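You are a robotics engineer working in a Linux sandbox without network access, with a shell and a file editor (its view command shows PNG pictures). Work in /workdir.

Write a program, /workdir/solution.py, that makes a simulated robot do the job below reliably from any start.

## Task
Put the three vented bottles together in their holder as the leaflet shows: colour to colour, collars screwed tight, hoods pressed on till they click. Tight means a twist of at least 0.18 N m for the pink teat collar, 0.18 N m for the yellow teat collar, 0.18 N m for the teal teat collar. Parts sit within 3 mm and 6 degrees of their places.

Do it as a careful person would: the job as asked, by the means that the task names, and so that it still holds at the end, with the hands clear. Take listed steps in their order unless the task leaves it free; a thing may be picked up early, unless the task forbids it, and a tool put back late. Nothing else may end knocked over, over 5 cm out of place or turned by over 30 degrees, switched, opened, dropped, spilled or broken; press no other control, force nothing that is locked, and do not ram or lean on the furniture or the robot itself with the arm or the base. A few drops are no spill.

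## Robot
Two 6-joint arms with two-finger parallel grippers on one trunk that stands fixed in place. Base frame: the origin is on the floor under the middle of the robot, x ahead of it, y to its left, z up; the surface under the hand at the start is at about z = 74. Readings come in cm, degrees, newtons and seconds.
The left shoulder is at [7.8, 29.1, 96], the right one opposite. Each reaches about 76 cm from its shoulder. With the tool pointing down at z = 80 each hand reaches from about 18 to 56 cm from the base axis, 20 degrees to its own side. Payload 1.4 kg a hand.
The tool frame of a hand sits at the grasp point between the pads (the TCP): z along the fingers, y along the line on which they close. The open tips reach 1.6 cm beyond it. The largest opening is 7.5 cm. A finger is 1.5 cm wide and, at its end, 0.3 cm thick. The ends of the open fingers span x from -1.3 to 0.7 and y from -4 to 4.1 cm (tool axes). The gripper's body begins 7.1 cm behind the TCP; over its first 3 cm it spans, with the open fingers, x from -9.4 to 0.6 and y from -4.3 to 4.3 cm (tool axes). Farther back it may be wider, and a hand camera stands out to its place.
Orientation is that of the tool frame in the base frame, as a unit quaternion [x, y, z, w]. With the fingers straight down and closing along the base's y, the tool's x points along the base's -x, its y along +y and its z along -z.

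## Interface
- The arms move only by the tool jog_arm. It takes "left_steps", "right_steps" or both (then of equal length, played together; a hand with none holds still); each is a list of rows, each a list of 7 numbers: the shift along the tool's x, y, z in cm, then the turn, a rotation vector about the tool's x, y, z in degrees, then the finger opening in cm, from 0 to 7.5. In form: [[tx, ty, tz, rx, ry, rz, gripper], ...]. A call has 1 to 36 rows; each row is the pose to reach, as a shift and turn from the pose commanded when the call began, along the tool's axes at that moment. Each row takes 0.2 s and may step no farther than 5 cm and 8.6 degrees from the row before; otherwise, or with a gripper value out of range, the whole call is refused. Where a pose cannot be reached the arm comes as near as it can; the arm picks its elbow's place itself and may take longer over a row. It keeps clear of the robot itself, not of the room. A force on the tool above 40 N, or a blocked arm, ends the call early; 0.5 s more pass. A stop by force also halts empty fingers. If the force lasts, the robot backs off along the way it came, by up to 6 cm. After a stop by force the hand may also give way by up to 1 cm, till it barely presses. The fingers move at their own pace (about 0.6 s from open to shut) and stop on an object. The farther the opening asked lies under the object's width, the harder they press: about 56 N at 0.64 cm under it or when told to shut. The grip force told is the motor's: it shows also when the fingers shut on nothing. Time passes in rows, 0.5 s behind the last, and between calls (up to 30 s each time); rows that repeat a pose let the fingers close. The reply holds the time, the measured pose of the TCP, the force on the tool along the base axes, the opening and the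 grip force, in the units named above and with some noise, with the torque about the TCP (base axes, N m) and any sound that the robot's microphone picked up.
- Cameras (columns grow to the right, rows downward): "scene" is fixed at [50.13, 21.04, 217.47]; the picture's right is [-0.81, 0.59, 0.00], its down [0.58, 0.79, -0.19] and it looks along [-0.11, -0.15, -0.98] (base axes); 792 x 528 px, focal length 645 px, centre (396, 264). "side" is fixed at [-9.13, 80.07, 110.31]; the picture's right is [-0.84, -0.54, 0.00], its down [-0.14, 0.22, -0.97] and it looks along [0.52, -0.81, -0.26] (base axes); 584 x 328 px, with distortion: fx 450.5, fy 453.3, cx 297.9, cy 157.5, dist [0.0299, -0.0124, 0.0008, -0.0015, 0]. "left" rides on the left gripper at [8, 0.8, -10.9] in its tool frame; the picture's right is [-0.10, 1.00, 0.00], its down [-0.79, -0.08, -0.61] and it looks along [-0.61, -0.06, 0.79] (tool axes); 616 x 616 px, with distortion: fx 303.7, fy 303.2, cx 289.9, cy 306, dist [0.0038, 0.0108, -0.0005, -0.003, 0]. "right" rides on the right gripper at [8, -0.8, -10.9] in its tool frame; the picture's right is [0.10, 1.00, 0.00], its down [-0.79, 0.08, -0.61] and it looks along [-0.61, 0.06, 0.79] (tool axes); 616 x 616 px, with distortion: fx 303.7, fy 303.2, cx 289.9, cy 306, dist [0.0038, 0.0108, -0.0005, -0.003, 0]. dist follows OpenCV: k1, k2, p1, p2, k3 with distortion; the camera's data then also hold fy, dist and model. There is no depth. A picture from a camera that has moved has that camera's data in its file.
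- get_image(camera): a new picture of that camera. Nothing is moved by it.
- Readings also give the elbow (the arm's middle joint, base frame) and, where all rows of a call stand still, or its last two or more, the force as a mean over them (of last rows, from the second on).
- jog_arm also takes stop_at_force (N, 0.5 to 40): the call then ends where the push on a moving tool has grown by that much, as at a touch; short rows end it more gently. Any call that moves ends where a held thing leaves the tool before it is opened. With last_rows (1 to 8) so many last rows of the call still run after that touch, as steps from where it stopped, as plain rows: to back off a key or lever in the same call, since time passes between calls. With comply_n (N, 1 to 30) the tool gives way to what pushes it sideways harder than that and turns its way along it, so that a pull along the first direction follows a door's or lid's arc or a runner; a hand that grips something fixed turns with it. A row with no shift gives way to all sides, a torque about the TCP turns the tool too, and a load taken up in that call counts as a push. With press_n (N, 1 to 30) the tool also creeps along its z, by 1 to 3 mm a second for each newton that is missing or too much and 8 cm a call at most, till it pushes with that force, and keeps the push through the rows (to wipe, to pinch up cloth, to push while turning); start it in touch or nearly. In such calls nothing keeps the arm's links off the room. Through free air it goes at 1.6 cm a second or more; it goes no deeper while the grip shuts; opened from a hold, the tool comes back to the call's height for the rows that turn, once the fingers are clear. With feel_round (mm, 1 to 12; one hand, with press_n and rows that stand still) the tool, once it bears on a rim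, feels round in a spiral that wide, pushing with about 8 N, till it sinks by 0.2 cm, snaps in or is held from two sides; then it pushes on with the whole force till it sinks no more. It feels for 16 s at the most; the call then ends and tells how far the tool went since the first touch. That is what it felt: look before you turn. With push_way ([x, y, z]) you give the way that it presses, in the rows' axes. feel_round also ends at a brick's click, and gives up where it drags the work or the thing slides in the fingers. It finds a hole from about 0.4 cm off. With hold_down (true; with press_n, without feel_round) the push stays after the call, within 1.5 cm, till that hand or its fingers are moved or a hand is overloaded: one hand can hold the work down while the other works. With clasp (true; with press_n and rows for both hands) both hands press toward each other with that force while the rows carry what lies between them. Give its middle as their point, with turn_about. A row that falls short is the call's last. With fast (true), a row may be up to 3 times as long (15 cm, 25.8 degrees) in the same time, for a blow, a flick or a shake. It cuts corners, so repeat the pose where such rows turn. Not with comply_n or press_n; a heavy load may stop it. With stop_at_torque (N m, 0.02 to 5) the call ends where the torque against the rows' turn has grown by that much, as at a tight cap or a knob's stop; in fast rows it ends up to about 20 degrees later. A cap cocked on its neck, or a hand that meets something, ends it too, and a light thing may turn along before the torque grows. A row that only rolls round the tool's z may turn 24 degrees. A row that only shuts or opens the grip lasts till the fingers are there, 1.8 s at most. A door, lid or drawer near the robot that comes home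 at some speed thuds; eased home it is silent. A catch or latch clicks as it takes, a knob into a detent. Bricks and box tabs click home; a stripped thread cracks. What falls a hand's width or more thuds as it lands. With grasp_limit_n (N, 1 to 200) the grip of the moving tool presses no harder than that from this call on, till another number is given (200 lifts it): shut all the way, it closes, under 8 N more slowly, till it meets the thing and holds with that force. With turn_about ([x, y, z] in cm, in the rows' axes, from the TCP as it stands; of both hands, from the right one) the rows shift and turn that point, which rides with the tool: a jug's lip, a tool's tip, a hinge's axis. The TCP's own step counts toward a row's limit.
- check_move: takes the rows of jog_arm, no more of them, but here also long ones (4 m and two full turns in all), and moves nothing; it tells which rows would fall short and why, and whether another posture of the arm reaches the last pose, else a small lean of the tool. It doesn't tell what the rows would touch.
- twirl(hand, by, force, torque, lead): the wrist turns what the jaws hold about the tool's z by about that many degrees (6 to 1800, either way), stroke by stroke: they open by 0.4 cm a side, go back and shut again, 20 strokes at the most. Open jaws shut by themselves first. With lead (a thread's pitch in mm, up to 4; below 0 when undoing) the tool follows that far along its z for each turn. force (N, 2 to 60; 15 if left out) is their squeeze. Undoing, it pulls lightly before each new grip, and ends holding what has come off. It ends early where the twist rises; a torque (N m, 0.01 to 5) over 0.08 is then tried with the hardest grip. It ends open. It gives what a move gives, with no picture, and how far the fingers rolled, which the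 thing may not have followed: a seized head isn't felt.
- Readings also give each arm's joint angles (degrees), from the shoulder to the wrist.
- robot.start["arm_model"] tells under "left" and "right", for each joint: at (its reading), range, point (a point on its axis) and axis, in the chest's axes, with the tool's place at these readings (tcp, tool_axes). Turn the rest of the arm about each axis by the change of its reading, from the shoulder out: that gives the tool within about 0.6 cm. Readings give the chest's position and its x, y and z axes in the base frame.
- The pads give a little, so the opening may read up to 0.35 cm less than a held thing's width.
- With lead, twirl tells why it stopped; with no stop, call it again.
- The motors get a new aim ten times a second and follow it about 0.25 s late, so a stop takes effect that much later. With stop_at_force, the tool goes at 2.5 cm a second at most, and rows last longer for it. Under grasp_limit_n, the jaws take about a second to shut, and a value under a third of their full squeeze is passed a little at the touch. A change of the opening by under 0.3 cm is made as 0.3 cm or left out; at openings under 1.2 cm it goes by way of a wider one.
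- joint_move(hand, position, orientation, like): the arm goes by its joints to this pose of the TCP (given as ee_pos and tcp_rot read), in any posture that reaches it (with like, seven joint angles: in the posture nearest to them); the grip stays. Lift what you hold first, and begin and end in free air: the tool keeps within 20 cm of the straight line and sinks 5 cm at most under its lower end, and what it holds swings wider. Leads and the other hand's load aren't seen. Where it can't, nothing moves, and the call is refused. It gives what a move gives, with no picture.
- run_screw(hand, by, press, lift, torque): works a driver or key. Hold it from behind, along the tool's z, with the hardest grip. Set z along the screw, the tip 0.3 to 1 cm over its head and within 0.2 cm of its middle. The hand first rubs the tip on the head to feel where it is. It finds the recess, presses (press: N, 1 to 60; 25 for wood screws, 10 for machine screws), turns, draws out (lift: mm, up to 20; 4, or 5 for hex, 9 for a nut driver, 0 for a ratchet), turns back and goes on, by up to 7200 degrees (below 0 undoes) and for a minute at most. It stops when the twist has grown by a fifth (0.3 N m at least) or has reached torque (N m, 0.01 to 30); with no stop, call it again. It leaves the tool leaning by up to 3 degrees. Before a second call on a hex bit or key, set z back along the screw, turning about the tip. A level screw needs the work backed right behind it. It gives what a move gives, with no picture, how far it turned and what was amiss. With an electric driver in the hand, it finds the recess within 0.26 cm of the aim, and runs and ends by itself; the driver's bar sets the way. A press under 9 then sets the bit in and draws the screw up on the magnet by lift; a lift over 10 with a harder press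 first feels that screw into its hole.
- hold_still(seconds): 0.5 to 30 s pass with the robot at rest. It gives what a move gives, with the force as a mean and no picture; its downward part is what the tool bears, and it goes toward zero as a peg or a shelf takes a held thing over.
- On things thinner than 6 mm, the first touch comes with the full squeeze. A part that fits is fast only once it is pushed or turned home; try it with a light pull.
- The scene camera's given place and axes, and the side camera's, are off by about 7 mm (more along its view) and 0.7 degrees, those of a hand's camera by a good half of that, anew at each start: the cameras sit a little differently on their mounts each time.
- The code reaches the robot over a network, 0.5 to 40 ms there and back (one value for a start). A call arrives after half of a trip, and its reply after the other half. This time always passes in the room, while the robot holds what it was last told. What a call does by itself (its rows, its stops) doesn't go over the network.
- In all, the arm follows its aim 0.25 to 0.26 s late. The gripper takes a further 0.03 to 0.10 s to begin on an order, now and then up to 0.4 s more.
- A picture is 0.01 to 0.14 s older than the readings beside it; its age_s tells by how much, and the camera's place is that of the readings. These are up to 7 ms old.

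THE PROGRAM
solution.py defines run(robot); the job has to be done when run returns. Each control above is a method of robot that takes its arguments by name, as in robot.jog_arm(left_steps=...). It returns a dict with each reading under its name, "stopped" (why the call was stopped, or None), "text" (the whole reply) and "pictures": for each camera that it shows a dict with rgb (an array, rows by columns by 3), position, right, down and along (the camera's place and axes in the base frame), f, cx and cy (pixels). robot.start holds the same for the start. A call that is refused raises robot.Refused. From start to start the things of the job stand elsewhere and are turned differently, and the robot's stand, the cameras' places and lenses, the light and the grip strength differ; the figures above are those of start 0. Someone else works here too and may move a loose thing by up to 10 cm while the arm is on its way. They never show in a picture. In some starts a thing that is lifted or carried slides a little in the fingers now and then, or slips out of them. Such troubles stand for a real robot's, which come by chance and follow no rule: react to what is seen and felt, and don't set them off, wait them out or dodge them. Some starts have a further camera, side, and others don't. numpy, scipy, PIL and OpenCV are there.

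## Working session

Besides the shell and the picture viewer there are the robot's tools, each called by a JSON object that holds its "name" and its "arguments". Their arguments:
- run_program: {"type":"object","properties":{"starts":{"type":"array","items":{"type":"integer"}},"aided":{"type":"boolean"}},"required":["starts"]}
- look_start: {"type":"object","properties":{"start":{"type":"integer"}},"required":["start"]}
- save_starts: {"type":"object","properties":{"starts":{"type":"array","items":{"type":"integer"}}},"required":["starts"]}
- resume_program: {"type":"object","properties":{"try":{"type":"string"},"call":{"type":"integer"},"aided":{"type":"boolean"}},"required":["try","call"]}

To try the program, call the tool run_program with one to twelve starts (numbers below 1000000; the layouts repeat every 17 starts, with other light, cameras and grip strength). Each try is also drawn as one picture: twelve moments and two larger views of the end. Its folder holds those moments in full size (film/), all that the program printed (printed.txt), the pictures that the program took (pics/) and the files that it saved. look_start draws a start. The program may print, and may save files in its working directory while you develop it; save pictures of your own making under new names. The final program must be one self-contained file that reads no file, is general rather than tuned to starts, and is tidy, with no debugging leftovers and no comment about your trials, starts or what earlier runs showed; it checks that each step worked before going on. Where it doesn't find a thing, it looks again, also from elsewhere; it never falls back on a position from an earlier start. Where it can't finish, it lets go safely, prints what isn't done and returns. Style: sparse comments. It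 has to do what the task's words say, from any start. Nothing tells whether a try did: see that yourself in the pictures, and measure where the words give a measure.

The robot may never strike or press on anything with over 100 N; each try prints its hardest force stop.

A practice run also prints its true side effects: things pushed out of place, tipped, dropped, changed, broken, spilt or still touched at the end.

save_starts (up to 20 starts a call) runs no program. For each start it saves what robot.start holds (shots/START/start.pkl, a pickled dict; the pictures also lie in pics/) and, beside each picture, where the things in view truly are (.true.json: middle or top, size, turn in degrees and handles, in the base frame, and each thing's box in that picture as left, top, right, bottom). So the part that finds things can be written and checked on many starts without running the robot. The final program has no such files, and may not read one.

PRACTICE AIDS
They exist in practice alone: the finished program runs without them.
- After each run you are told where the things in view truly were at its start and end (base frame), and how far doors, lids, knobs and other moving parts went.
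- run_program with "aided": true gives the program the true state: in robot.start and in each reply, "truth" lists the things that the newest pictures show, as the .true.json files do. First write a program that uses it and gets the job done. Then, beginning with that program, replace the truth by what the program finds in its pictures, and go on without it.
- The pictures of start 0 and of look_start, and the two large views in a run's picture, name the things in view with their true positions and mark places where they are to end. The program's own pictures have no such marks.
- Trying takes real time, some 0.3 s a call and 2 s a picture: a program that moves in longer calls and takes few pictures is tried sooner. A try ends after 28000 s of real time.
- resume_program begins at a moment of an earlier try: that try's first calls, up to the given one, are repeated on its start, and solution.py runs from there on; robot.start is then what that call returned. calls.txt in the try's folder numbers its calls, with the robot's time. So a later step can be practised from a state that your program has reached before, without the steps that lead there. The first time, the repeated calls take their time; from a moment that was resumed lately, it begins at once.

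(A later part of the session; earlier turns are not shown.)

```bash
cd /workdir/dev; cat p5_rig.py p6_parts.py
```

```text
# ---------------------------------------------------------------- moving and looking

class Rig:
    def __init__(self, robot):
        self.robot = robot
        self.left, self.right = Arm("left", robot.start), Arm("right", robot.start)
        self.arms = (self.left, self.right)
        self.holder = None
        self.heard = ""

    def call(self, tool, **arguments):
        reply = getattr(self.robot, tool)(**arguments)
        for arm in self.arms:
            arm.update(reply)
        self.heard += " ".join(line for line in reply["text"].splitlines() if "heard" in line)
        return reply

    def jog(self, arm, rows, **options):
        """Plays rows, and tells why they stopped short, if they did; the measured pose is then the commanded one."""
        reply = self.call("jog_arm", **{arm.name + "_steps": rows}, **options)
        reason = reply["stopped"] or ("out of reach" if "out of reach" in reply["text"] else None)
        if reason:
            arm.aim = arm.joints
            self.left.adrift = self.right.adrift = True
        return reason

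    def rows(self, arm, aims):
        origin, facing = arm.chain(arm.aim)[:2]
        poses = [arm.chain(aim)[:2] for aim in aims]
        return [[*map(float, facing.T @ (at - origin)), *map(float, rotvec(facing.T @ axes)), float(arm.width)]
                for at, axes in poses]

    def play(self, arm, goals, pushes=0.0):
        """Moves through joint angles, leading each joint by its friction and by what it yields to a push."""
        aims, last, trail = [], arm.aim, [arm.goal, *goals]
        arm.parked = False
        for goal, push in zip(goals, np.broadcast_to(pushes, len(goals))):
            arm.drag, arm.goal = np.clip(arm.drag + (goal - arm.goal) / 0.25, -1, 1), goal
            aim = goal + arm.drag * arm.friction + arm.sag + arm.trim + arm.give(goal, -push * UP)
            (p0, r0), (p1, r1) = arm.chain(last)[:2], arm.chain(aim)[:2]
            count = int(max(np.linalg.norm(p1 - p0) / 4.8, np.linalg.norm(rotvec(r0.T @ r1)) / 8.3)) + 1
            aims += [last + (aim - last) * k / count for k in range(1, count + 1)]
            last = aim
        for first in range(0, len(aims), 36):
            chunk = aims[first:first + 36]
            reason = self.jog(arm, self.rows(arm, chunk))
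            if reason:
                arm.goal = trail[max(np.abs(np.array(trail) - arm.joints).max(1).argmin() - 2, 0)]
                arm.barred.append(arm.tool(goals[-1]))
                raise Trouble(f"the {arm.name} hand stopped short: {reason}")
            arm.aim = chunk[-1]
        if arm.held and arm.opening < arm.held.kind.width / 2:
            raise Trouble(f"the {arm.held} has slipped out")

    def settle(self, arm, position, axes, tolerance=0.1):
        """Comes down on a pose, and again until friction lets the tool rest close to it."""
        goal, high = arm.solve(position, axes, margin=0.5), arm.solve(position + 0.3 * UP, axes, margin=0.5)
        if goal is None or high is None:
            raise Trouble(f"the {arm.name} hand cannot reach {np.round(position)}")
        back = np.where(goal - high < -0.03, -1, 1) * np.clip(5 * np.abs(goal - high), 0.8, 4)
        for _ in range(5):
            self.play(arm, [goal - back * share for share in (1, 1, 0.6, 0.25, 0, 0)])
            note('      settle', arm.tool()[0] - position, arm.trim)  #D
            if np.linalg.norm((arm.tool()[0] - position) * [1, 1, 0.4]) < tolerance:
                break
            arm.trim = arm.trim + 0.6 * np.clip(goal - arm.joints, -1, 1)

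    def anchor(self, arm):
        """After a stop, returns to the last good goal by a call that needs no knowledge of the present command."""
        if arm.adrift:
            arm.adrift, (at, facing) = False, arm.chain(arm.goal)[:2]
            self.call("joint_move", hand=arm.name, position=at.tolist(), like=np.insert(arm.goal, 2, 0).tolist(),
                      orientation=Rotation.from_matrix(facing).as_quat().tolist())
            arm.aim, arm.drag = arm.goal, np.zeros(6)

    def passable(self, arm, path):
        """Whether the robot, which keeps clear of itself, lets the arm follow this path."""
        aims = path + np.sign(np.diff(path, axis=0, prepend=path[:1])) * arm.friction + arm.sag
        rows = self.rows(arm, aims[::-1][::len(aims) // 36 + 1][::-1])
        return "fall short" not in self.robot.check_move(**{arm.name + "_steps": rows})["text"]

    def route(self, arm, start, position, axes, step=3.5, turn=6.5):
        """Joint angles along a way that swings round the shoulder from these joint angles to a pose."""
        goal = arm.solve(position, axes, margin=0.5)
        if goal is None:
            raise Trouble(f"the {arm.name} hand cannot reach {np.round(position)}")
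        ends, tilts = [], []
        for at, facing in (arm.tool(start), (position, axes)):
            azimuth = arm.azimuth(at)
            heading = azimuth + wrap(heading_of(facing) - azimuth)
            ends.append(np.array([azimuth, arm.distance(at), at[2], heading]))
            tilts.append(rot([0, 0, -heading]) @ facing)
        change, tilt = ends[1] - ends[0], rotvec(tilts[1] @ tilts[0].T)
        length = np.linalg.norm([np.radians(change[0]) * max(ends[0][1], ends[1][1]), *change[1:3]])
        count = int(1.25 * max(length / step, np.hypot(change[3], np.linalg.norm(tilt)) / turn)) + 1
        path, joints = [], start
        for k in range(1, count):
            share = k / count - 0.25 * np.sin(2 * np.pi * k / count) / (2 * np.pi)
            azimuth, radius, height, heading = ends[0] + share * change
            at = np.r_[arm.points[0][:2] + radius * rot([0, 0, azimuth])[:2, 0], height]
            found = arm.solve(at, rot([0, 0, heading]) @ rot(share * tilt) @ tilts[0], joints, margin=0.5)
            joints = joints + (goal - joints) / (count - k + 1) if found is None else found
            path.append(joints)
        return path + [goal]

    def follow(self, arm, path):
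        """A long move through free air."""
        steps = path[-1] - ([arm.goal] + path)[-min(4, len(path) + 1)]
        arm.trim = np.zeros(6)
        self.play(arm, path + path[-1:])
        arm.learn(steps)

    def move(self, arm, position, axes):
        self.anchor(arm)
        self.follow(arm, self.route(arm, arm.goal, np.asarray(position, float), axes))

    def creep(self, arm, position, axes, step=1.0, push=0.0):
        """A short, slow move that may end in a downward push."""
        path = self.route(arm, arm.goal, position, axes, step, 3 * step)
        self.play(arm, path + path[-1:] * 2, [0] * len(path) + [push] * 2)

    def rise(self, arm, height, step=1.5):
        """Goes straight up, as far as the arm can."""
        position, axes = arm.tool(arm.goal)
        for lift in np.arange(height, 0, -0.5):
            if arm.solve(position + lift * UP, axes, arm.goal, margin=0.5) is not None:
                return self.creep(arm, position + lift * UP, axes, step)

    def grip(self, arm, width, force=200):
        arm.width = width
        self.jog(arm, [[0, 0, 0, 0, 0, 0, float(width)]] * 2, grasp_limit_n=force)

    def look(self, arm):
        view = View(self.robot.get_image(camera=arm.name)["pictures"][arm.name])
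        arm.mark(view)
        return view

    def overview(self):
        return View(self.robot.get_image(camera="scene")["pictures"]["scene"])

    def viewpoint(self, arm, target, height, offset, lean, angle):
        """A tool pose at this height from which the camera sees the target at this angle beyond the tool's z."""
        heading = arm.azimuth(target) + offset
        axes = attitude(heading, lean)
        lens = axes @ arm.mount[0]
        back = (height + lens[2] - target[2]) * np.tan(np.radians(lean + angle))
        position = np.r_[target[:2] - back * rot([0, 0, heading])[:2, 0] - lens[:2], height]
        return position, axes

    def calibrate(self, arm):
        """Learns the arm's errors from views of the holder in varied postures."""
        middle = on_holder(self.holder, [0, 0, 0])
        shots = []
        for height, offset, lean, angle in ((97, 0, 12, 22), (93, 0, 30, 10), (92, 45, 22, 15), (92, 75, 8, 18),
                                            (90, 0, 12, 20), (92, -75, 8, 18), (92, -45, 22, 15), (90, 0, 42, 12),
                                            (96, 0, 22, 22)):
            for extra in (0, 6, 12):
                position, axes = self.viewpoint(arm, middle, height, offset, lean + extra, angle)
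                if arm.solve(position, axes, margin=7) is not None:
                    self.move(arm, position, axes)
                    shots.append((self.look(arm), arm.joints))
                    break
        arm.fit_mount([view for view, _ in shots])
        sights, misfits = [], []
        for view, joints in shots + shots:
            view.position, view.axes = arm.camera(joints)
            seen = camera_from_holder(view, self.holder, 3 if sights else 11)
            if seen:
                sights = [sight for sight in sights if sight[0] is not joints] + [(joints, *seen)]
                misfits = arm.fit_error(sights, middle)
        note(arm.name, 'calibration', len(shots), misfits, arm.error, arm.mount[0] - arm.given_mount[0])  #D
        return len(misfits) >= 5 and np.median(misfits) < 4 and misfits.max() < 10



# ---------------------------------------------------------------- the parts

class Kind(NamedTuple):
    profile: list  # (radius, height, paint from here on); "own" stands for the part's own colour
    rest: float  # height of its foot where it waits
    seat: float  # height of its foot once it is set in place
    rim: float  # height of what its foot has to pass over on the way there
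    poise: float  # height of its foot for the last lining up
    play: float  # how far off it may be then
    pinch: float  # where it is gripped, above its foot
    opening: float
    squeeze: float
    width: float  # what the jaws read on it


BOTTLE = Kind([(0, 0, "pale"), (2.18, 0, "pale"), (2.4, 0.3, "pale"), (2.42, 5.6, "own"), (2.42, 7.8, "pale"),
               (2.39, 8.05, "pale"), (1.77, 8.8, "pale"), (1.77, 10.38, "pale"), (0, 10.38, "pale")],
              TABLE, TABLE + 1.1, HOLDER_TOP, HOLDER_TOP + 1, 0.14, 6.4, OPEN, 25, 4.6)
VENT = Kind([(0, 0, "own"), (0.36, 0, "own"), (0.36, 6.0, "own"), (1.2, 7.6, "own"), (1.2, 8.48, "own"),
             (1.71, 8.48, "own"), (1.71, 8.67, "own"), (0.9, 8.67, "own"), (0.9, 10.04, "own"), (0, 10.04, "own")],
            TABLE + 1.2, TABLE + 3.0, TABLE + 11.5, TABLE + 12.5, 0.25, 9.5, 3.0, 18, 1.66)
COLLAR = Kind([(0, 0, "own"), (2.24, 0, "own"), (2.24, 1.35, "own"), (1.93, 1.45, "own"), (1.92, 2.0, "own"),
               (1.44, 2.0, "pale"), (1.49, 2.53, "pale"), (1.34, 3.08, "pale"), (0.86, 3.78, "pale"),
               (0.53, 4.22, "pale"), (0.59, 4.74, "pale"), (0.35, 5.15, "pale"), (0, 5.15, "pale")],
              TABLE, TABLE + 10.85, TABLE + 13.1, TABLE + 12.2, 0.08, 1.0, 7.0, 30, 4.35)
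HOOD = Kind([(0, 0, "own"), (2.24, 0, "own"), (2.18, 2.43, "own"), (1.8, 4.2, "own"), (1.33, 4.6, "own"),
             (0, 4.6, "own")],
            TABLE, TABLE + 11.7, TABLE + 15.5, TABLE + 16.5, 0.18, 1.6, 7.0, 25, 4.25)
KINDS = {"bottle": BOTTLE, "vent": VENT, "collar": COLLAR, "hood": HOOD}
STAND_TOP = TABLE + 9.7


class Part:
    def __init__(self, name, colour):
        self.name, self.colour = name, colour
        self.paint = "blue" if name == "vent" else colour
        self.profile = self.kind.profile
        self.foot, self.axis, self.home = None, UP, None
        self.placed = self.fast = False
        self.turned = self.sunk = 0.0

    def __str__(self):
        return f"vent for the {self.colour} bottle" if self.kind is VENT else f"{self.colour} {self.name}"

    @property
    def kind(self):
        return KINDS[self.name]

    @property
    def radius(self):
        return max(corner[0] for corner in self.profile)

    @property
    def height(self):
        return self.profile[-1][1]

    def point(self, height):
        return self.foot + height * self.axis

    def at(self, foot, axis=UP):
        other = copy.copy(self)
        other.foot, other.axis = np.array(foot, float), axis
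        return other

    def topped(self, top):
        """This part and another one that sits on it, as one turned body."""
        lift, shown = (top.foot - self.foot) @ self.axis, top.profile[5 if top.kind is VENT else 1:]
        added = [(radius, height + lift, top.paint if paint == "own" and top.kind is VENT else paint)
                 for radius, height, paint in shown]
        kept = [corner for corner in self.profile if corner[1] < added[0][1] - 0.03]
        ledge = [(kept[-1][0], added[0][1], kept[-1][2])] if kept[-1][0] != added[0][0] else []
        whole = copy.copy(self)
        whole.profile = kept + ledge + added
        return whole


def contour(profile, colour, eye, gap=0.15):
    """The edges that a turned part shows to an eye, in the part's frame, in the form fit_outline takes."""
    shape = np.array([corner[:2] for corner in profile], float)
    paints = [colour if corner[2] == "own" else corner[2] for corner in profile]
    steps = np.diff(shape, axis=0)
    normals = unit(steps[:, ::-1] * [1, -1])
    distance, towards = np.hypot(*eye[:2]) + 1e-6, np.arctan2(eye[1], eye[0])
    lift = normals[:, 0] * shape[:-1, 0] + normals[:, 1] * (shape[:-1, 1] - eye[2])
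    spans = np.arccos(np.clip(lift / np.maximum(normals[:, 0] * distance, 1e-9), -1, 1))
    edges = []

    def add(radius, height, angles, tangent, normal, paint):
        radial = circle(1, 0, towards + angles)
        around = circle(1, 0, towards + angles + np.pi / 2)
        points = radial * np.reshape(radius, (-1, 1)) + np.reshape(height, (-1, 1)) * UP
        along = around if tangent is None else radial * tangent[0] + UP * tangent[1]
        edges.append((points, along, radial * normal[0] + UP * normal[1], paint))

    def arc(k, first, last, normal, paint):
        count = int((last - first) * shape[k, 0] / gap)
        if count:
            angles = first + (last - first) * (np.arange(count) + 0.5) / count
            add(*shape[k], np.r_[angles, -angles], None, normal, paint)

    for k, (step, normal, span) in enumerate(zip(steps, normals, spans)):
        count = int(np.linalg.norm(step) / gap)
        if 0 < span < np.pi and count:
            run = np.tile(shape[k] + (np.arange(count)[:, None] + 0.5) / count * step, (2, 1))
            add(*run.T, np.repeat([span, -span], count), step, normal, paints[k])
        if k:
            if steps[k - 1, 0] * step[1] - steps[k - 1, 1] * step[0] > 0:
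                paint = paints[k] if span > spans[k - 1] else paints[k - 1]
                arc(k, *sorted(spans[k - 1:k + 1]), normal + normals[k - 1], paint)
            if paints[k] != paints[k - 1]:
                paint, outward = (paints[k], -steps[k - 1]) if paints[k - 1] == "pale" else (paints[k - 1], step)
                arc(k, 0, min(spans[k - 1:k + 1]), outward, paint)
    outline = []
    for paint in sorted(set(paints)):
        group = [edge[:3] for edge in edges if edge[3] == paint]
        if group:
            points, tangents, outward = map(np.concatenate, zip(*group))
            rays = points[:, None] + unit(eye - points)[:, None] * np.arange(0.2, 7, 0.2)[:, None]
            inside = np.hypot(rays[..., 0], rays[..., 1]) < np.interp(rays[..., 2], shape[:, 1], shape[:, 0]) - 0.04
            clear = ~inside.any(1)
            if clear.any():
                outline.append((points[clear], tangents[clear], outward[clear], paint))
    return outline


def slices(view, part, lowest=0.0):
    """The part as convex patches of the picture, the farthest first, each with its paint."""
    angles, axes = np.radians(np.arange(0, 360, 20)), upright(part.axis)
    profile = part.profile
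    rings = view.project(np.array([circle(radius, height, angles) for radius, height, _ in profile]) @ axes.T + part.foot)
    patches = [(cv2.convexHull(np.round(8 * rings[k:k + 2]).astype(np.int32).reshape(-1, 2)), profile[k][2])
               for k in range(len(profile) - 1)
               if profile[k + 1][1] > profile[k][1] and part.point(profile[k + 1][1])[2] > lowest]
    return patches if (view.position - part.point(part.height / 2)) @ part.axis > 0 else patches[::-1]


def painted(view, part, lowest=0.0):
    """Rows and columns of the pixels in which the part shows its own colour."""
    patches = slices(view, part, lowest) or slices(view, part)
    corners = np.concatenate([patch for patch, _ in patches]).reshape(-1, 2) // 8
    low, high = np.clip(corners.min(0), 0, view.size - 1), np.clip(corners.max(0) + 2, 1, view.size)
    canvas = np.zeros(np.maximum(high - low, 1)[::-1], np.uint8)
    for patch, paint in patches:
        cv2.fillConvexPoly(canvas, patch - 8 * low.astype(np.int32), int(paint == "own"), shift=3)
    rows, columns = np.nonzero(canvas)
    clear = view.hidden[rows + low[1], columns + low[0]] == 0
    return rows[clear] + low[1], columns[clear] + low[0]


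def behind(view, parts):
    """The same picture, with all that these parts hide masked out."""
    view = copy.copy(view)
    view.hide([patch / 8 for part in parts if (part.point(part.height / 2) - view.position) @ view.axes[:, 2] > 6
               for patch, _ in slices(view, part)], 2)
    return view


def fit_part(view, part, spread, doubt, frame=np.eye(3), lowest=0.0, pivot=None, coloured=True):
    """Refines a part's pose by shifts along the frame's axes and turns about its first two.

    Edges below the lowest height are left out. Returns the moved part and how well its edges and, if asked, its
    colour match, from 0 to 1.
    """
    pivot = part.point(part.kind.pinch) if pivot is None else pivot
    facing = upright(part.axis)

    def pose(x):
        turn = rot(frame[:, :2] @ x[3:])
        return pivot + frame @ x[:3] + turn @ (part.foot - pivot), turn @ facing

    def outline(x):
        foot, axes = pose(x)
        edges = contour(part.profile, part.paint, axes.T @ (view.position - foot))
        keeps = [edge[0] @ axes[2] + foot[2] > lowest for edge in edges]
        return [(*(array[keep] for array in edge[:3]), edge[3]) for edge, keep in zip(edges, keeps) if keep.any()]

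    def place(x, points):
        foot, axes = pose(x)
        return view.project(points @ axes.T + foot)

    x, _, matched, shown = fit_outline(view, outline, place, np.zeros(5), spread, reaches_for(view, pivot, doubt))
    foot, axes = pose(x)
    moved = part.at(foot, axes[:, 2])
    patch = view.maps[part.paint][painted(view, moved, lowest)]
    filled = 1.0 if not coloured else patch.mean() if len(patch) > 10 else 0.0
    return moved, matched * min(1, shown / 0.35) * min(1, filled / 0.6)


def blobs(view, paint):
    """Patches of one colour, as the rows and columns of their pixels."""
    mask = ((view.maps[paint] > 0.5) & (view.hidden == 0)).astype(np.uint8)
    count, labels, stats, _ = cv2.connectedComponentsWithStats(cv2.morphologyEx(mask, cv2.MORPH_CLOSE, np.ones((3, 3))))
    return [np.nonzero(labels == k) for k in range(1, count) if stats[k, cv2.CC_STAT_AREA] >= 25]


def overlap(first, second):
    common = len(np.intersect1d(first[0] * 4096 + first[1], second[0] * 4096 + second[1], assume_unique=True))
    return common / (len(first[0]) + len(second[0]) - common)


def cover(view, part, blob, lowest):
    """Slides a part sideways until its colour covers a blob; returns it and how far the two overlap."""
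    def spot(pixels):
        return view.ground(np.array([pixels[1].mean(), pixels[0].mean()]), part.point(part.kind.pinch)[2])

    target = spot(blob)
    if target is None or not (10 < target[0] < 78 and abs(target[1]) < 62):
        return part, 0.0
    part = part.at(target - part.axis * part.kind.pinch, part.axis)
    for _ in range(3):
        pixels = painted(view, part, lowest)
        at = spot(pixels) if 0.25 < len(pixels[0]) / len(blob[0]) < 5 else None
        if at is None:
            return part, 0.0
        part = part.at(part.foot + target - at, part.axis)
    return part, overlap(painted(view, part, lowest), blob)


def reaches_for(view, point, doubt):
    """How far to look for edges, in pixels, in each round of a fit that starts this many cm off."""
    scale = view.focal[0] / np.linalg.norm(point - view.position)
    return np.maximum(doubt * scale * np.array([1, 0.7, 0.4, 0.2, 0, 0]), 2)


def explain(view, part, blob):
    """The part, waiting upright where it best accounts for a blob, and the quality of that match."""
    lowest = STAND_TOP + 0.05 if part.kind is VENT else 0.0
    guess, share = cover(view, part.at([0, 0, part.kind.rest]), blob, lowest)
    if share < 0.2:
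        return guess, 0.0
    fitted, quality = fit_part(view, guess, [2, 2, 0.1, 0.5, 0.5], 0.9, lowest=lowest)
    return fitted, quality * min(1, overlap(painted(view, fitted, lowest), blob) / 0.75)


# ---------------------------------------------------------------- keeping clear

def hand_balls(arm, width, laden=False):
    """The hand and what it holds as balls (x, y, z, radius) in the tool frame."""
    balls = [[x, side * (width / 2 + out), z, radius] for side in (-1, 1) for z, xs, out, radius in (
        (1.0, [0], 0.15, 0.5), (-0.5, [0, -1.5], 0.2, 0.6), (-2, [0, -1.5, -2.8], 0.35, 0.7),
        (-3.6, [-0.2, -2, -4], 0.7, 0.9), (-5.8, [-0.6, -3, -5.5, -8], 1.1, 1.3)) for x in xs]
    balls += [[x, y, -8, 1.5] for x in (-0.8, -4.4, -8) for y in (-3, 0, 3)]
    balls += [[-4.4, 0, z, 3.3] for z in (-11, -14, -17)] + [[-4.4, 0, -21, 5]]
    balls += [[8.6, 0.8 * arm.side, -11.7, 2], [5.5, 0, -12.5, 1.3], [2.5, 0, -13, 1.3]]
    if laden and arm.held:
        foot, axis = arm.hold
        size = min(arm.held.radius, arm.held.height / 2)
        balls += [[*(foot + height * axis), size] for height in np.linspace(size - 0.5, arm.held.height - size, 4)]
    return np.array(balls)


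def arm_balls(arm, chain):
    """The whole arm in one posture, as balls in the base frame."""
    position, axes, points, _ = chain
    balls = hand_balls(arm, max(arm.width, arm.opening), True)
    links = [np.linspace(np.r_[points[k], first], np.r_[points[k + 1], last], 8)
             for k, first, last in ((1, 5, 6), (2, 8, 5), (3, 4.5, 4.5))]
    return np.concatenate([np.c_[balls[:, :3] @ axes.T + position, balls[:, 3]], *links])


def arms_gap(arm, joints, other, other_joints):
    """The gap between the arms, truly or by the robot's own reckoning, whichever is less."""
    gaps = []
    for chain in (Arm.chain, Arm.true_chain):
        first, second = arm_balls(arm, chain(arm, joints))[:, None], arm_balls(other, chain(other, other_joints))
        gaps.append((np.linalg.norm(first[..., :3] - second[:, :3], axis=-1) - first[..., 3] - second[:, 3]).min())
    return min(gaps)


def trunk_gap(arm, joints):
    """How far the hand stays from the zone round the trunk that the robot will not enter, by its own reckoning."""
    position, axes = arm.chain(joints)[:2]
    balls = hand_balls(arm, OPEN)
    return (box_gap(balls[:, :3] @ axes.T + position, [0, 0, 60], [16.5, 44, 26]) - balls[:, 3]).min()


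def pinching(point, axes, offset=0.0):
    """The tool pose that has this point between the ends of the pads, or is offset from there away from the trunk."""
    return point - axes[:, 2] + offset * axes[0, 1] * axes[:, 1], axes


def box_gap(points, middle, half):
    return np.linalg.norm(np.maximum(np.abs(points - middle) - half, 0), axis=-1)


def cylinder_gap(points, foot, axis, radius, height):
    along = (points - foot) @ axis
    radial = np.linalg.norm(points - foot - along[..., None] * axis, axis=-1)
    return np.hypot(np.maximum(radial - radius, 0), np.maximum(np.abs(along - height / 2) - height / 2, 0))
```

```bash
cd /workdir/dev; cat p7_scene.py; cat dbg.py main.py mk.sh final.sh
```

```text
class Scene(Rig):
    """Knows where things are, and finds free ways between them."""

    def __init__(self, robot):
        super().__init__(robot)
        self.parts = {(name, colour): Part(name, colour) for name in KINDS for colour in COLOURS}
        self.stand = []

    def call(self, tool, **arguments):
        reply = super().call(tool, **arguments)
        self.align()
        return reply

    def other(self, arm):
        return self.right if arm is self.left else self.left

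    def holding(self, part):
        return next((arm for arm in self.arms if arm.held is part), None)

    def hole(self, colour):
        return on_holder(self.holder, [HOLE_AT[colour], 0, 0])[:2]

    def stack(self, colour):
        return [part for part in self.parts.values() if part.colour == colour and part.placed]

    def whole(self, colour):
        """A bottle with all that has been put on it."""
        whole = self.parts["bottle", colour]
        for part in self.stack(colour):
            whole = whole if part.kind is BOTTLE else whole.topped(part)
        return whole

    def shape(self, part):
        return self.whole(part.colour) if part.kind is BOTTLE else part

    def known(self):
        return [part for part in self.parts.values() if part.foot is not None]

    def loose(self):
        return [part for part in self.parts.values() if not part.placed and not self.holding(part)]

    def align(self):
        """What sits on a bottle goes with it."""
        for part in self.parts.values():
            bottle = self.parts["bottle", part.colour]
            if part.placed and part is not bottle and bottle.foot is not None:
                part.foot, part.axis = bottle.point(part.kind.seat - BOTTLE.seat - part.sunk), bottle.axis

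    # -------- free ways

    def gaps(self, points, ignore):
        """How far these points are from the trunk, the holder and the parts."""
        gaps = [box_gap(points, [0, 0, 60], [15, 50, 29.5])]
        gaps += [cylinder_gap(points, arm.points[0] - 10 * UP, UP, 6, 20) for arm in self.arms]
        if self.holder is not None:
            gaps.append(box_gap((points - on_holder(self.holder, [0, 0, -2])) @ rot([0, 0, self.holder[2]]), 0, [12, 4, 2]))
        gaps += [cylinder_gap(points, part.foot, part.axis, part.radius, part.height)
                 for part in self.known() if part not in ignore]
        return np.min(gaps, 0)

    def floor_gaps(self, points):
        """How far these points are from the table and the drying stand."""
        stand = [cylinder_gap(points, np.r_[slot, TABLE], UP, 5.3, STAND_TOP - TABLE) for slot in self.stand]
        return np.min([points[..., 2] - TABLE] + stand, 0)

    def carried(self, arm):
        return [arm.held] + (self.stack(arm.held.colour) if arm.held and arm.held.kind is BOTTLE else [])

    def room(self, arm, poses, width, ignore=(), laden=False):
        """The smallest gap round the hand in each of these poses; fingertips may go closer to the table."""
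        balls = hand_balls(arm, width, laden)
        points = np.array([at + balls[:, :3] @ axes.T for at, axes in poses])
        gaps = np.minimum(self.gaps(points, [*ignore, *self.carried(arm)]), self.floor_gaps(points) + 2 * (balls[:, 3] < 0.8))
        return (gaps - balls[:, 3]).min(1)

    def stance(self, arm, pose_at, lift, width, ignore, shun=None):
        """The cost and heading of the best way to bring the hand to pose_at(heading) from this far above.

        Headings near the shunned bearing cost more. The cost is infinite if there is no way.
        """
        offsets = np.arange(-100, 101, 10)
        headings = arm.azimuth(pose_at(0)[0]) + offsets
        poses = [pose_at(heading) for heading in headings]
        room = self.room(arm, poses, width, ignore)
        costs = (offsets / 50) ** 2 + 3 * np.maximum(2.2 - room, 0) ** 2 + [arm.penalty(*pose) for pose in poses]
        if shun is not None:
            costs += 1.5 * np.exp(-(np.sin(np.radians(headings - shun)) / 0.45) ** 2)
        best = np.inf, None
        for k in np.argsort(costs):
            low = arm.solve(*poses[k]) if room[k] > 0.4 and costs[k] < best[0] else None
            high = None if low is None else arm.solve(poses[k][0] + lift * UP, poses[k][1], low)
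            gap = 0 if high is None else trunk_gap(arm, low)
            if gap > 0.4:
                best = min(best, (costs[k] + (max(56 - high[2], 0) / 11) ** 2 + 8 * max(1.3 - gap, 0) ** 2, headings[k]))
        return best

    def travel(self, arm, position, axes):
        """Goes to a pose, rising on the way as far as needed to pass over everything."""
        if not self.other(arm).parked and not self.other(arm).held:
            self.park(self.other(arm))
        self.cross(arm, np.asarray(position, float), axes)

    def cross(self, arm, position, axes):
        self.follow(arm, self.way(arm, position, axes)[1])

    def way(self, arm, position, axes):
        """The least cramped path to a pose, and how cramped it is."""
        def above(at, facing, height):
            inward = np.r_[unit((arm.points[0] - at)[:2]), 0]
            vias = (np.r_[at[:2], height] + pull * inward for pull in range(0, 16, 2))
            return next(((via, facing) for via in vias if arm.solve(via, facing, margin=1) is not None), (at, facing))

        self.anchor(arm)
        other, ends, options = self.other(arm), (arm.tool(arm.goal), (position, axes)), []
        low, high = sorted(at[2] for at, _ in ends)
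        for height in [*np.arange(high, 112, 2), max(low, 93)]:
            path = [arm.goal]
            for at, facing in (above(*ends[0], height), above(*ends[1], height), ends[1]):
                if np.abs(at - arm.tool(path[-1])[0]).max() + np.abs(facing - arm.tool(path[-1])[1]).max() > 0.02:
                    path += path[1:][-1:] + self.route(arm, path[-1], at, facing)
            poses = [arm.tool(joints) for joints in path]
            room = np.minimum(self.room(arm, poses, max(arm.width, arm.opening), laden=True),
                              [arms_gap(arm, joints, other, other.joints) - 2.2 for joints in path])
            points = np.array([at for at, _ in poses])
            need = np.min([room[k] - 0.1 + 0.3 * np.linalg.norm(points - points[k], axis=1) for k in (0, -1)], 0)
            options.append((np.maximum(np.minimum(need, 1.8) - room, 0).sum(), path))
            if options[-1][0] == 0 and self.passable(arm, path):
                note('      way', arm.name, position, round(height), [round(o[0], 1) for o in options])  #D
                return options[-1]
        note('      way', arm.name, position, 'cramped', [round(o[0], 1) for o in options])  #D
        options.sort(key=lambda option: option[0])
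        return next((option for option in options if option[0] > 0 and self.passable(arm, option[1])), (np.inf, options[0][1]))

    def park(self, arm):
        self.cross(arm, *arm.parking)
        arm.parked = True

    def park_both(self):
        """Parks the hands, first the one that has the freer way."""
        for arm in sorted((arm for arm in self.arms if not arm.parked), key=lambda arm: self.way(arm, *arm.parking)[0]):
            self.park(arm)

    # -------- finding things

    def set_holder(self, holder):
        for colour in COLOURS:
            bottle = self.parts["bottle", colour]
            if bottle.placed:
                bottle.foot, bottle.axis = np.r_[on_holder(holder, [HOLE_AT[colour], 0, 0])[:2], BOTTLE.seat], UP
        self.holder = holder
        self.align()

    def prepare(self):
        """Finds the holder and calibrates both arms on it."""
        self.park_both()
        for _ in range(4):
            self.holder = find_holder(self.overview())
            if self.holder is None:
                for arm in self.arms:
                    self.move(arm, [22, arm.side * 48, 104], attitude(arm.side * 45, 5))
                continue
            good = True
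            for arm in self.arms:
                good = self.calibrate(arm) and good
                self.park(arm)
            if good:
                return
        raise Trouble("the holder is not seen clearly")

    def explore(self):
        for side, names in ((-1, ("collar", "hood")), (1, ("bottle", "vent"))):
            self.survey([part for part in self.parts.values() if part.name in names], self.spots(side))

    def clear_view(self, view, subject):
        """The picture with the parts in front of this one masked out."""
        def distance(part):
            return np.linalg.norm(part.point(part.height / 2) - view.position)

        own = self.stack(subject.colour) if subject.kind is BOTTLE else []
        return behind(view, [part for part in self.known() if distance(part) < distance(subject) and part not in own
                             and (part.name, part.colour) != (subject.name, subject.colour)])

    def sightings(self, view):
        """What each coloured patch of a picture is most likely to be, among the parts that are still loose."""
        loose = self.loose()
        view = behind(view, [part for part in self.known() if part not in loose])
        view.hide([view.project(on_holder(self.holder, list(itertools.product((-12.3, 12.3), (-4.3, 4.3), (0, -3.7)))))], 0)
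        found = []
        for paint in {part.paint for part in loose}:
            kinds = {part.name: part for part in loose if part.paint == paint}.values()
            for blob in blobs(view, paint):
                seen, quality = max((explain(view, part, blob) for part in kinds), key=lambda match: match[1])
                if quality > 0.35 and unit(view.position - seen.foot)[2] > 0.5:
                    found.append((seen, quality, quality / np.linalg.norm(view.position - seen.foot) ** 2))
        return found

    def lookout(self, spot, used):
        """A hand and a pose from which a spot on the table is seen slantwise, unlike the poses already used."""
        target, options = np.r_[spot, TABLE + 5], []
        for arm, x, y, offset in itertools.product(self.arms, range(27, 52, 6), range(-4, 53, 7), range(-90, 91, 30)):
            position = np.array([x, arm.side * y, 101.0])
            if np.linalg.norm(position[:2] - spot) < 24:
                axes = attitude(arm.azimuth(position) + offset, 15)
                ray = unit(target - position - axes @ arm.mount[0])
                aside = tilt_of(rot([0, 15, 0]) @ axes.T @ ray)
                cost = (aside / 15) ** 2 + ((tilt_of(-ray) - 36) / 9) ** 2 + (offset / 90) ** 2 + (arm.distance(target) / 40) ** 2
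                cost += sum(4 * np.exp(-(np.linalg.norm(ray - earlier) / 0.4) ** 2)
                            for place, earlier in used if np.linalg.norm(place - spot) < 8)
                options.append((cost + arm.penalty(position, axes), arm, position, axes, ray))
        for _, arm, position, axes, ray in sorted(options, key=lambda option: option[0]):
            if arm.solve(position, axes, margin=5) is not None and self.room(arm, [(position, axes)], OPEN)[0] > 2:
                used.append((spot, ray))
                return arm, position, axes
        return None

    def survey(self, wanted, spots):
        """Looks at these spots in turn, and closer at what shows up, until the wanted parts have been seen twice."""
        found, used, spots = self.sightings(self.overview()), [], [np.array(spot, float) for spot in spots]
        while spots and len(used) < 24:
            missing = [(part.name, part.paint) for part in wanted if part.foot is None]
            hints = [seen.foot[:2] for seen, *_ in found if (seen.name, seen.paint) in missing and len(used) > 1
                     and all(np.linalg.norm(seen.foot - part.foot) > 2 for part in self.known())
                     and sum(np.linalg.norm(seen.foot[:2] - place) < 3 for place, _ in used) < 2]
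            lookout = hints and self.lookout(hints[0], used) or self.lookout(spots.pop(0), used)
            if lookout:
                self.travel(*lookout)
                found += self.sightings(self.look(lookout[0]))
                self.assign(found)
                if all(part.foot is not None for part in wanted):
                    return True
        return False

    def assign(self, found):
        """Gives each loose part the place at which most sightings of its like agree."""
        taken = []
        for part in self.loose():
            alike = [match for match in found if (match[0].name, match[0].paint) == (part.name, part.paint)
                     and all(np.linalg.norm(match[0].foot - foot) > 3 for foot in taken)]
            groups = [[match for match in alike if np.linalg.norm(match[0].foot - seen.foot) < 2] for seen, *_ in alike]
            best = max(groups, key=lambda group: sum(match[1] for match in group), default=[])
            if sum(match[1] for match in best) > 1.05:
                part.foot = np.average([match[0].foot for match in best], 0, [match[2] for match in best])
                part.foot[2], part.axis = part.kind.rest, UP
                taken.append(part.foot)
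                if part.kind is VENT and all(np.linalg.norm(part.foot[:2] - slot) > 1.5 for slot in self.stand):
                    self.stand.append(part.foot[:2])
            elif part.kind is VENT and any(part.foot is not None and np.linalg.norm(part.foot - foot) < 3 for foot in taken):
                part.foot = None
            note('      at', part, part.foot, [round(m[1], 2) for m in best], off(part))  #D

    @staticmethod
    def spots(side):
        return [(x, side * y) for x, y in ((32, 28), (50, 28), (32, 28), (50, 28), (36, 10), (44, 42), (54, 10), (28, 40))]

    def search(self, part, near=None):
        """Looks for a part round the place where it was, then all over the table."""
        part.foot = None
        side = 1 if near is None or near[1] > 0 else -1
        spots = ([] if near is None else [near[:2]] * 3) + self.spots(side) + self.spots(-side)
        if not self.survey([part], spots):
            raise Trouble(f"the {part} is nowhere to be seen")

    def notice(self, view):
        """Takes note of loose parts that a picture shows to have been moved, and tells whether there are any."""
        moved = False
        for seen, quality, _ in self.sightings(view):
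            part = self.parts[seen.name, seen.colour]
            if (quality > 0.7 and part.kind is not VENT and part.foot is not None and np.linalg.norm(seen.foot - part.foot) < 14
                    and all(np.linalg.norm(seen.foot - other.foot) > 2 for other in self.known())):
                note('      moved', part, seen.foot - part.foot, quality, off(seen))  #D
                part.foot, part.axis, moved = seen.foot, seen.axis, True
        return moved

    def see_holder(self, view):
        """Measures the holder anew in a hand's picture, if that shows enough of it."""
        holder, quality = fit_holder(behind(view, self.known()), self.holder, (14, 9, 5, 3, 2), 0.2)
        note('      holder', holder - self.holder, quality)  #D
        if quality > 0.5:
            self.set_holder(holder)
        return quality > 0.5

    def fit_stack(self, view, colour, spread, doubt):
        """How far the top of a placed bottle is seen from where it is thought to be, or None if it is not there."""
        whole = self.whole(colour)
        top = whole.point(whole.height - 1.5)
        seen, quality = fit_part(self.clear_view(view, whole), whole, spread, doubt, lowest=HOLDER_TOP + 0.3, pivot=top,
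                                 coloured=False)
        note('      stack', colour, seen.point(whole.height - 1.5) - top, seen.axis, quality, off(self.parts['bottle', colour].at(seen.foot, seen.axis)))  #D
        return seen.point(whole.height - 1.5) - top if quality > 0.45 else None

    def see_seat(self, view, colour):
        """The middle of the place where the next part of this colour goes, as this picture shows it."""
        found, bottle = self.see_holder(view), self.parts["bottle", colour]
        if bottle.placed:
            shift = self.fit_stack(view, colour, [0.3, 0.3, 0.1, 0.5, 0.5], 0.5)
            found = shift is not None
            if found:
                bottle.foot = bottle.foot + shift * [1, 1, 0]
                self.align()
        if not found:
            raise Trouble(f"the {colour} place is not where it was")
        return self.seat(colour)

    def seat(self, colour):
        bottle = self.parts["bottle", colour]
        return bottle.foot[:2] if bottle.placed else self.hole(colour)

    def watch(self, arm, part):
        """Brings the free hand to where its camera sees a held part and its seat from the side."""
        helper, (position, axes), options = self.other(arm), arm.tool(), []
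        target, helper.width = np.r_[self.seat(part.colour), part.kind.rim + 1], OPEN
        postures = [arm.joints] + self.route(arm, arm.joints, position - (part.foot[2] - part.kind.seat) * UP, axes)
        for offset, rise, slant in itertools.product(range(-70, 71, 10), (0, 3, 6, 10), (44, 52, 60)):
            pose = self.viewpoint(helper, target, max(target[2] + 11, 94) + rise, offset, slant - 15, 15)
            along = np.cos(np.radians(heading_of(pose[1]) - heading_of(axes)))
            cost = (along / 0.4) ** 2 + (offset / 50) ** 2 + ((60 - slant) / 12) ** 2 + (rise / 6) ** 2
            options.append((cost + helper.penalty(*pose), pose))
        for cost, pose in sorted(options, key=lambda option: option[0]):
            joints = helper.solve(*pose, margin=5)
            if (joints is not None and self.room(helper, [pose], OPEN)[0] > 3
                    and all(arms_gap(helper, joints, arm, posture) > 4 for posture in postures)):
                cramp, path = self.way(helper, *pose)
                note('   watch', helper.name, pose[0], heading_of(pose[1]), tilt_of(-pose[1][:, 2]), 'vs', heading_of(axes), cost, cramp)  #D
                if cramp < 0.5:
                    return self.follow(helper, path)
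        raise Trouble(f"the {helper.name} hand cannot get a side view")

    def side_view(self, arm, part):
        """A picture from the free hand, its camera's place corrected by the seat that a part is meant for."""
        helper = self.other(arm)
        if helper.parked:
            self.watch(arm, part)
        view = self.look(helper)
        arm.screen(view)
        holder, quality = fit_holder(behind(view, self.known()), self.holder, (12, 8, 5, 3, 2), 0.2)
        shift = None
        if quality > 0.5:
            shift = on_holder(holder, [HOLE_AT[part.colour], 0, 0]) - np.r_[self.hole(part.colour), HOLDER_TOP]
        note('      side holder', shift, quality)  #D
        if self.parts["bottle", part.colour].placed:
            view.position = view.position - (0 if shift is None else shift)
            shift = self.fit_stack(view, part.colour, [0.4, 0.4, 0.3, 0.3, 0.3], 0.8)
        if shift is None:
            raise Trouble(f"the {helper.name} hand does not see the {part.colour} place")
        view.position = view.position - shift
        return view

    def see_held(self, arm, front):
        """Measures from the side how the held part sits between the fingers; a swing must show from the front too."""
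        part, (position, axes) = arm.held, arm.tool()
        shape, pivot, across = self.shape(part), position + axes[:, 2], axes[:, 1]
        side, front = (self.clear_view(view, part) for view in (self.side_view(arm, part), front))
        frame, fits = np.stack([unit(np.cross(across, part.axis)), across, part.axis], 1), []
        for swing, drop in itertools.product((0, 10, -10, 20, -20, 30, -30), (0, 0.9, 1.8)):
            turn = rot(swing * across)
            guess = shape.at(pivot + turn @ (part.foot - pivot) - drop * UP, turn @ part.axis)
            seen, quality = fit_part(side, guess, [0.5, 0.01, 0.6, 0.05, 6 if shape.height > 6 else 0.1], 0.7, frame,
                                     pivot=pivot)
            second = fit_part(front, seen, [0.3, 0.1, 0.2, 0.05, 0.05], 0.4, frame, pivot=pivot)[1]
            fits.append((quality + second - 0.25 * (swing != 0) - 0.1 * (drop != 0), quality, seen))
            if len(fits) > 1 and max(fit[0] for fit in fits) > 1.35 - 0.03 * len(fits):
                break
        _, quality, seen = max(fits, key=lambda fit: fit[0])
        note('      held', part, (seen.point(part.kind.pinch) - part.point(part.kind.pinch)) @ frame, (seen.axis @ frame)[:2] * 57, [round(float(f[0]), 2) for f in fits], off(part.at(seen.foot, seen.axis)))  #D
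        if quality < 0.35:
            raise Trouble(f"the {part} is not seen in the hand")
        arm.take(part, seen.foot, seen.axis)


import pickle, time, traceback, base64, zlib
np.set_printoptions(precision=2, suppress=True, linewidth=220)
LOG = []
STATE = None
FIRST = 0
NOTES = None
def note(*a):
    print(f'[{len(LOG)+FIRST}]', *[round(float(v),2) if isinstance(v,(float,np.floating)) else str(v).replace('np.float64','') for v in a], file=NOTES, flush=True)
def snapshot(rig):
    return pickle.dumps({k: v for k, v in rig.__dict__.items() if k not in ('robot', 'heard')})
class Spy:
    def __init__(s, robot):
        s.robot = robot; s.start = robot.start; s.Refused = robot.Refused; s.rig=None
        s.T = {}; s.V = []; s.take(robot.start); s.marks = {}
    def take(s, r):
        for t in r.get('truth', []): s.T[t['name']] = dict(t, at=len(LOG))
        if r['pictures']: s.V = r.get('truth', [])
    def __getattr__(s, name):
        def f(**kw):
            r = getattr(s.robot, name)(**kw)
            s.take(r)
            lite = {k: v for k, v in r.items() if k != 'pictures'}
            lite['pictures'] = {c: {k: v for k, v in p.items() if k != 'rgb'} for c, p in r['pictures'].items()}
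            st = None if s.rig is None else {a.name: dict(aim=a.aim.copy(), joints=a.joints.copy(), error=a.error.copy(), mount=a.mount, opening=a.opening) for a in s.rig.arms}
            if st: st['holder'] = s.rig.holder; st['rig'] = snapshot(s.rig) if name == 'get_image' else None
            LOG.append((name, kw, lite, st))
            ex = [l for l in r['text'].split('\n') if not l.startswith(('left_','right_','chest','time','left joints','right joints','taken','every row','stops so far'))]
            if ex: note(name, *[e[:60] + e[e.find('(row'):][:110] if name == 'check_move' else e for e in ex])
            return r
        return f
    def true(s, name):
        return [t for n, t in s.T.items() if name in n]
    def tell(s, *names):
        for n in names:
            for t in s.true(n): note('   TRUE', t['name'], t['centre'], 'yaw', t['yaw'], 'tilt', t['tilt'], t['foot_top_z'], '' if t['at'] == len(LOG) - 1 else 'OLD')
    def mark(s, tag):
        s.marks[tag] = (len(LOG) + FIRST, snapshot(s.rig)); note('MARK', tag)
def dump(spy):
    pickle.dump(dict(start=START, log=LOG, holder=spy.rig.holder, marks=spy.marks, first=FIRST), open('log.pkl', 'wb'))
def show(arm, tag=''):
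    p, R = arm.tool()
    note(tag, arm.name, 'p', p, 'qerr', arm.joints - arm.aim, 'F', arm.force, 'T', arm.torque, 'w', arm.opening, arm.squeeze)
class _U(pickle.Unpickler):
    def find_class(s, m, n):
        return globals()[n] if n in ('Arm', 'Part') else super().find_class(m, n)
class _P(pickle.Pickler):
    pass
def snapshot(rig):
    def plain(v):
        if type(v).__name__ in ('Arm', 'Part'): return ('__obj__', type(v).__name__, id(v), plain({k: x for k, x in v.__dict__.items() if k != 'sights'}))
        if isinstance(v, dict): return {k: plain(x) for k, x in v.items()}
        if isinstance(v, (list, tuple)): return type(v)(plain(x) for x in v)
        return v
    return pickle.dumps(plain({k: v for k, v in rig.__dict__.items() if k not in ('robot', 'heard') and not callable(v)}))
def restore(data):
    seen = {}
    def make(v):
        if isinstance(v, tuple) and len(v) == 4 and isinstance(v[0], str) and v[0] == '__obj__':
            if v[2] not in seen:
                o = seen[v[2]] = object.__new__(globals()[v[1]]); o.__dict__.update(make(v[3]))
            return seen[v[2]]
        if isinstance(v, dict): return {k: make(x) for k, x in v.items()}
        if isinstance(v, (list, tuple)): return type(v)(make(x) for x in v)
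        return v
    return make(pickle.loads(data))
def run(robot):
    global START, SPY, NOTES
    NOTES = open('notes.txt', 'w')
    SPY = spy = Spy(robot); START = dict(robot.start)
    if STATE:
        rig = object.__new__(RIG); rig.__dict__.update(restore(zlib.decompress(base64.b64decode(STATE)))); rig.robot = spy; rig.heard = ''
        START = None
        for a in rig.arms: a.__dict__.setdefault('barred', []); a.__dict__.setdefault('adrift', False); a.parking = (np.array([28.0, a.side * 40, 101]), attitude(a.side * 20, 5))
    else: rig = RIG(spy)
    spy.rig = rig
    try: experiment(rig, spy)
    except Exception: print(traceback.format_exc()[-700:]); note(traceback.format_exc())
    finally: dump(spy)
RIG = globals().get('Job', Rig)

NAMES = {'bottle': '%s vented bottle', 'collar': '%s teat collar', 'hood': '%s bottle hood', 'vent': 'vent tube%.0s'}
def truth_of(part):
    c = [t for t in SPY.V if t['name'] == NAMES[part.name] % part.colour]
    return min(c, key=lambda t: np.linalg.norm(part.point(part.height / 2) - t['centre'])) if c and part.foot is not None else None
def off(part, seat=None):
    t = truth_of(part)
    if not t: return ''
    h = SPY.true('holder')[0]
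    if seat is not None:
        b = [x for x in SPY.V if x['name'] == NAMES['bottle'] % part.colour]
        ref = b[0]['centre'][:2] if b and part.name != 'bottle' else on_holder([*h['centre'][:2], h['yaw']], [HOLE_AT[part.colour], 0, 0])[:2]
        return f"TRUE miss {np.array(t['centre'][:2]) - ref} tilt {t['tilt']} foot {t['foot_top_z'][0]}"
    g = SPY.rig.holder
    p = on_holder([*h['centre'][:2], h['yaw']], (part.point(part.height / 2) - on_holder(g, [0, 0, 0])) @ rot([0, 0, g[2]]))
    return f"ERR {p - t['centre']} tilt {t['tilt']}"
def turns(collar):
    if not SPY.T: return ''
    SPY.get_image(camera='scene' if not SIDE else 'side')
    c, b = [SPY.true(NAMES[n] % collar.colour)[0] for n in ('collar', 'bottle')]
    return f"TRUE rel {wrap(c['yaw'] - b['yaw'])} bottle {b['yaw']} {b['centre']} tilt {b['tilt']} dz {c['centre'][2] - b['centre'][2]:.1f} age {len(LOG) - 1 - c['at']} {len(LOG) - 1 - b['at']}"
SIDE = False
def mark(tag): SPY.mark(tag)

def inspect(part):
    SPY.get_image(camera='scene')
    for t in SPY.V:
        if t['name'] == NAMES[part.name] % part.colour: note('   TRUE', t['name'], t['centre'], 'yaw', t['yaw'], 'tilt', t['tilt'], t['foot_top_z'])
    for a in SPY.rig.arms: show(a)
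def experiment(g, spy):
    if STATE:
        g.prepare = g.explore = lambda: None
    g.perform()
#!/bin/sh
# mk.sh exp.py [run mark]
cd /workdir/dev; cat p[0-9]_*.py dbg.py $1 > ../solution.py
if [ -n "$2" ]; then python3 - "$2" "$3" >> ../solution.py <<'EOP'
import sys,glob,pickle,zlib,base64
d=glob.glob(f'/workdir/runs/{sys.argv[1]}*')[0]; n,s=pickle.load(open(d+'/log.pkl','rb'))['marks'][sys.argv[2]]
print(f"\nSTATE={base64.b64encode(zlib.compress(s)).decode()!r}\nFIRST={n}"); print('resume',d,'call',n,file=sys.stderr)
EOP
fi
python3 -m py_compile ../solution.py; date
#!/bin/sh
cd /workdir/dev; cat p[0-9]_*.py | grep -v '  #D$' > ../solution.py; python3 -m py_compile ../solution.py; wc -l ../solution.py; grep -n "note(\|mark('\|inspect(\|#D" ../solution.py; date
```

```bash
cd /workdir/runs/033_start78; ls; sed -n '/MARK run down teal/,+30p' notes.txt | cut -c1-260; echo ...; sed -n '/MARK screw collar teal/,/MARK run down teal/p' notes.txt | cut -c1-200
```

```text
calls.txt
film
film.png
log.pkl
notes.txt
pics
printed.txt
solution.py
[469] MARK run down teal
[470] jog_arm stopped in row 9 (right hand): the held thing left the tool; the commanded pose is now the measured one
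[470] TROUBLE the right hand stopped short: stopped in row 9 (right hand): the held thing left the tool; the commanded pose is now the measured one
[471]    TRUE teal teat collar [41.8, -4.5, 86.9] yaw 55.0 tilt 0 [84.3, 89.5]
[471]  left p [ 28.04  40.1  101.  ] qerr [ 0.13  0.24 -0.35  0.42  0.18  0.24] F [ 1.4 -0.2  0.7] T [-0.02  0.03  0.03] w 7.48 0.0
[471]  right p [40.63 -5.73 90.62] qerr [0. 0. 0. 0. 0. 0.] F [ 0.8  0.4 -0.3] T [-0.04 -0.06  0.  ] w 1.05 41.6
[475]       way right [ 28. -40. 101.] cramped [(0.3), (0.5), (0.4), (0.4), (0.6), (1.6), (1.7)]
[476]       way right [ 28. -40. 101.] cramped [(0.3), (0.5), (0.4), (0.4), (0.6), (1.6), (1.7)]
[479] MARK install bottle teal
[481]       way right [ 33. -10. 101.] 101 [(0.0)]
[483]       at teal bottle None [] 
[483]       at pink hood [ 49.56 -13.09  74.  ] [(1.0), (0.98)] ERR [-0.06 -0.24  0.  ] tilt 0
[483]       at yellow hood [ 43.81 -34.04  74.  ] [(1.0)] ERR [ 0.05 -0.28  0.  ] tilt 0
[483]       at teal hood [ 53.62 -25.27  74.  ] [(1.0), (1.0)] ERR [-0.02 -0.23  0.  ] tilt 0
[484]       way right [ 28. -40. 101.] 101 [(0.0)]
[487]       way left [ 33.   3. 101.] 101 [(0.0)]
[489]       at teal bottle None [] 
[489]       at pink hood [ 49.56 -13.09  74.  ] [(1.0), (0.98)] ERR [-0.06 -0.24  0.  ] tilt 0
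[489]       at yellow hood [ 43.81 -34.04  74.  ] [(1.0)] ERR [ 0.05 -0.28  0.  ] tilt 0
[489]       at teal hood [ 53.6  -25.24  74.  ] [(1.0), (1.0), (1.0)] ERR [-0.04 -0.2   0.  ] tilt 0
[490]       way left [ 28.  40. 101.] 101 [(0.0)]
[492]       way right [ 39. -17. 101.] 101 [(0.0)]
[494]       at teal bottle None [] 
[494]       at pink hood [ 49.55 -13.    74.  ] [(1.0), (0.98), (0.99)] ERR [-0.07 -0.15  0.  ] tilt 0
[494]       at yellow hood [ 43.81 -34.04  74.  ] [(1.0)] ERR [ 0.05 -0.28  0.  ] tilt 0
[494]       at teal hood [ 53.6  -25.24  74.  ] [(1.0), (1.0), (1.0)] ERR [-0.04 -0.2   0.  ] tilt 0
[495]       way right [ 27. -38. 101.] 101 [(0.0)]
[497]       at teal bottle None [] 
[497]       at pink hood [ 49.57 -13.09  74.  ] [(1.0), (0.98), (0.99), (0.94)] ERR [-0.05 -0.24  0.  ] tilt 0
[497]       at yellow hood [ 43.72 -34.13  74.  ] [(1.0), (0.97)] ERR [-0.04 -0.38  0.  ] tilt 0
[497]       at teal hood [ 53.6  -25.24  74.  ] [(1.0), (1.0), (1.0)] ERR [-0.04 -0.2   0.  ] tilt 0
...
[442] MARK screw collar teal
[442]    screw right 20 70 42.5
[443]       way left [ 28.  40. 101.] 102 [(0.0)]
[445]       way right [40.97 -6.07 93.14] 93 [(0.0)]
[447]       holder [-0.07  0.01 -0.09] 0.99
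[447]       stack teal [ 0.05 -0.02  0.04] [0. 0. 1.] 0.78 ERR [ 0.03 -0.    0.03] tilt 0
[448]       settle [-0.09 -0.16 -0.38] [0. 0. 0. 0. 0. 0.]
[449]       settle [ 0.13 -0.1   0.1 ] [ 0.07  0.12 -0.6   0.46  0.02  0.05]
[450]       settle [0.04 0.03 0.04] [ 0.22  0.22 -0.65  0.55  0.1   0.16]
[453]    stroke 140.0 [-0.   -0.16 -0.11] [-0.03 -0.05  0.01]
[457]    stroke 280.0 [ 0.33 -0.19  0.22] [-0.01 -0.03  0.02]
[461]    stroke 420.0 [ 0.17 -0.1  -0.17] [-0.02 -0.06  0.06]
[465]    stroke 560.0 [ 0.23 -0.17 -0.24] [-0.05  0.01  0.06]
[469]    stroke 660.0 [ 0.19  0.01 -0.47] [ 0.03 -0.06  0.04]
[469] MARK run down teal
```

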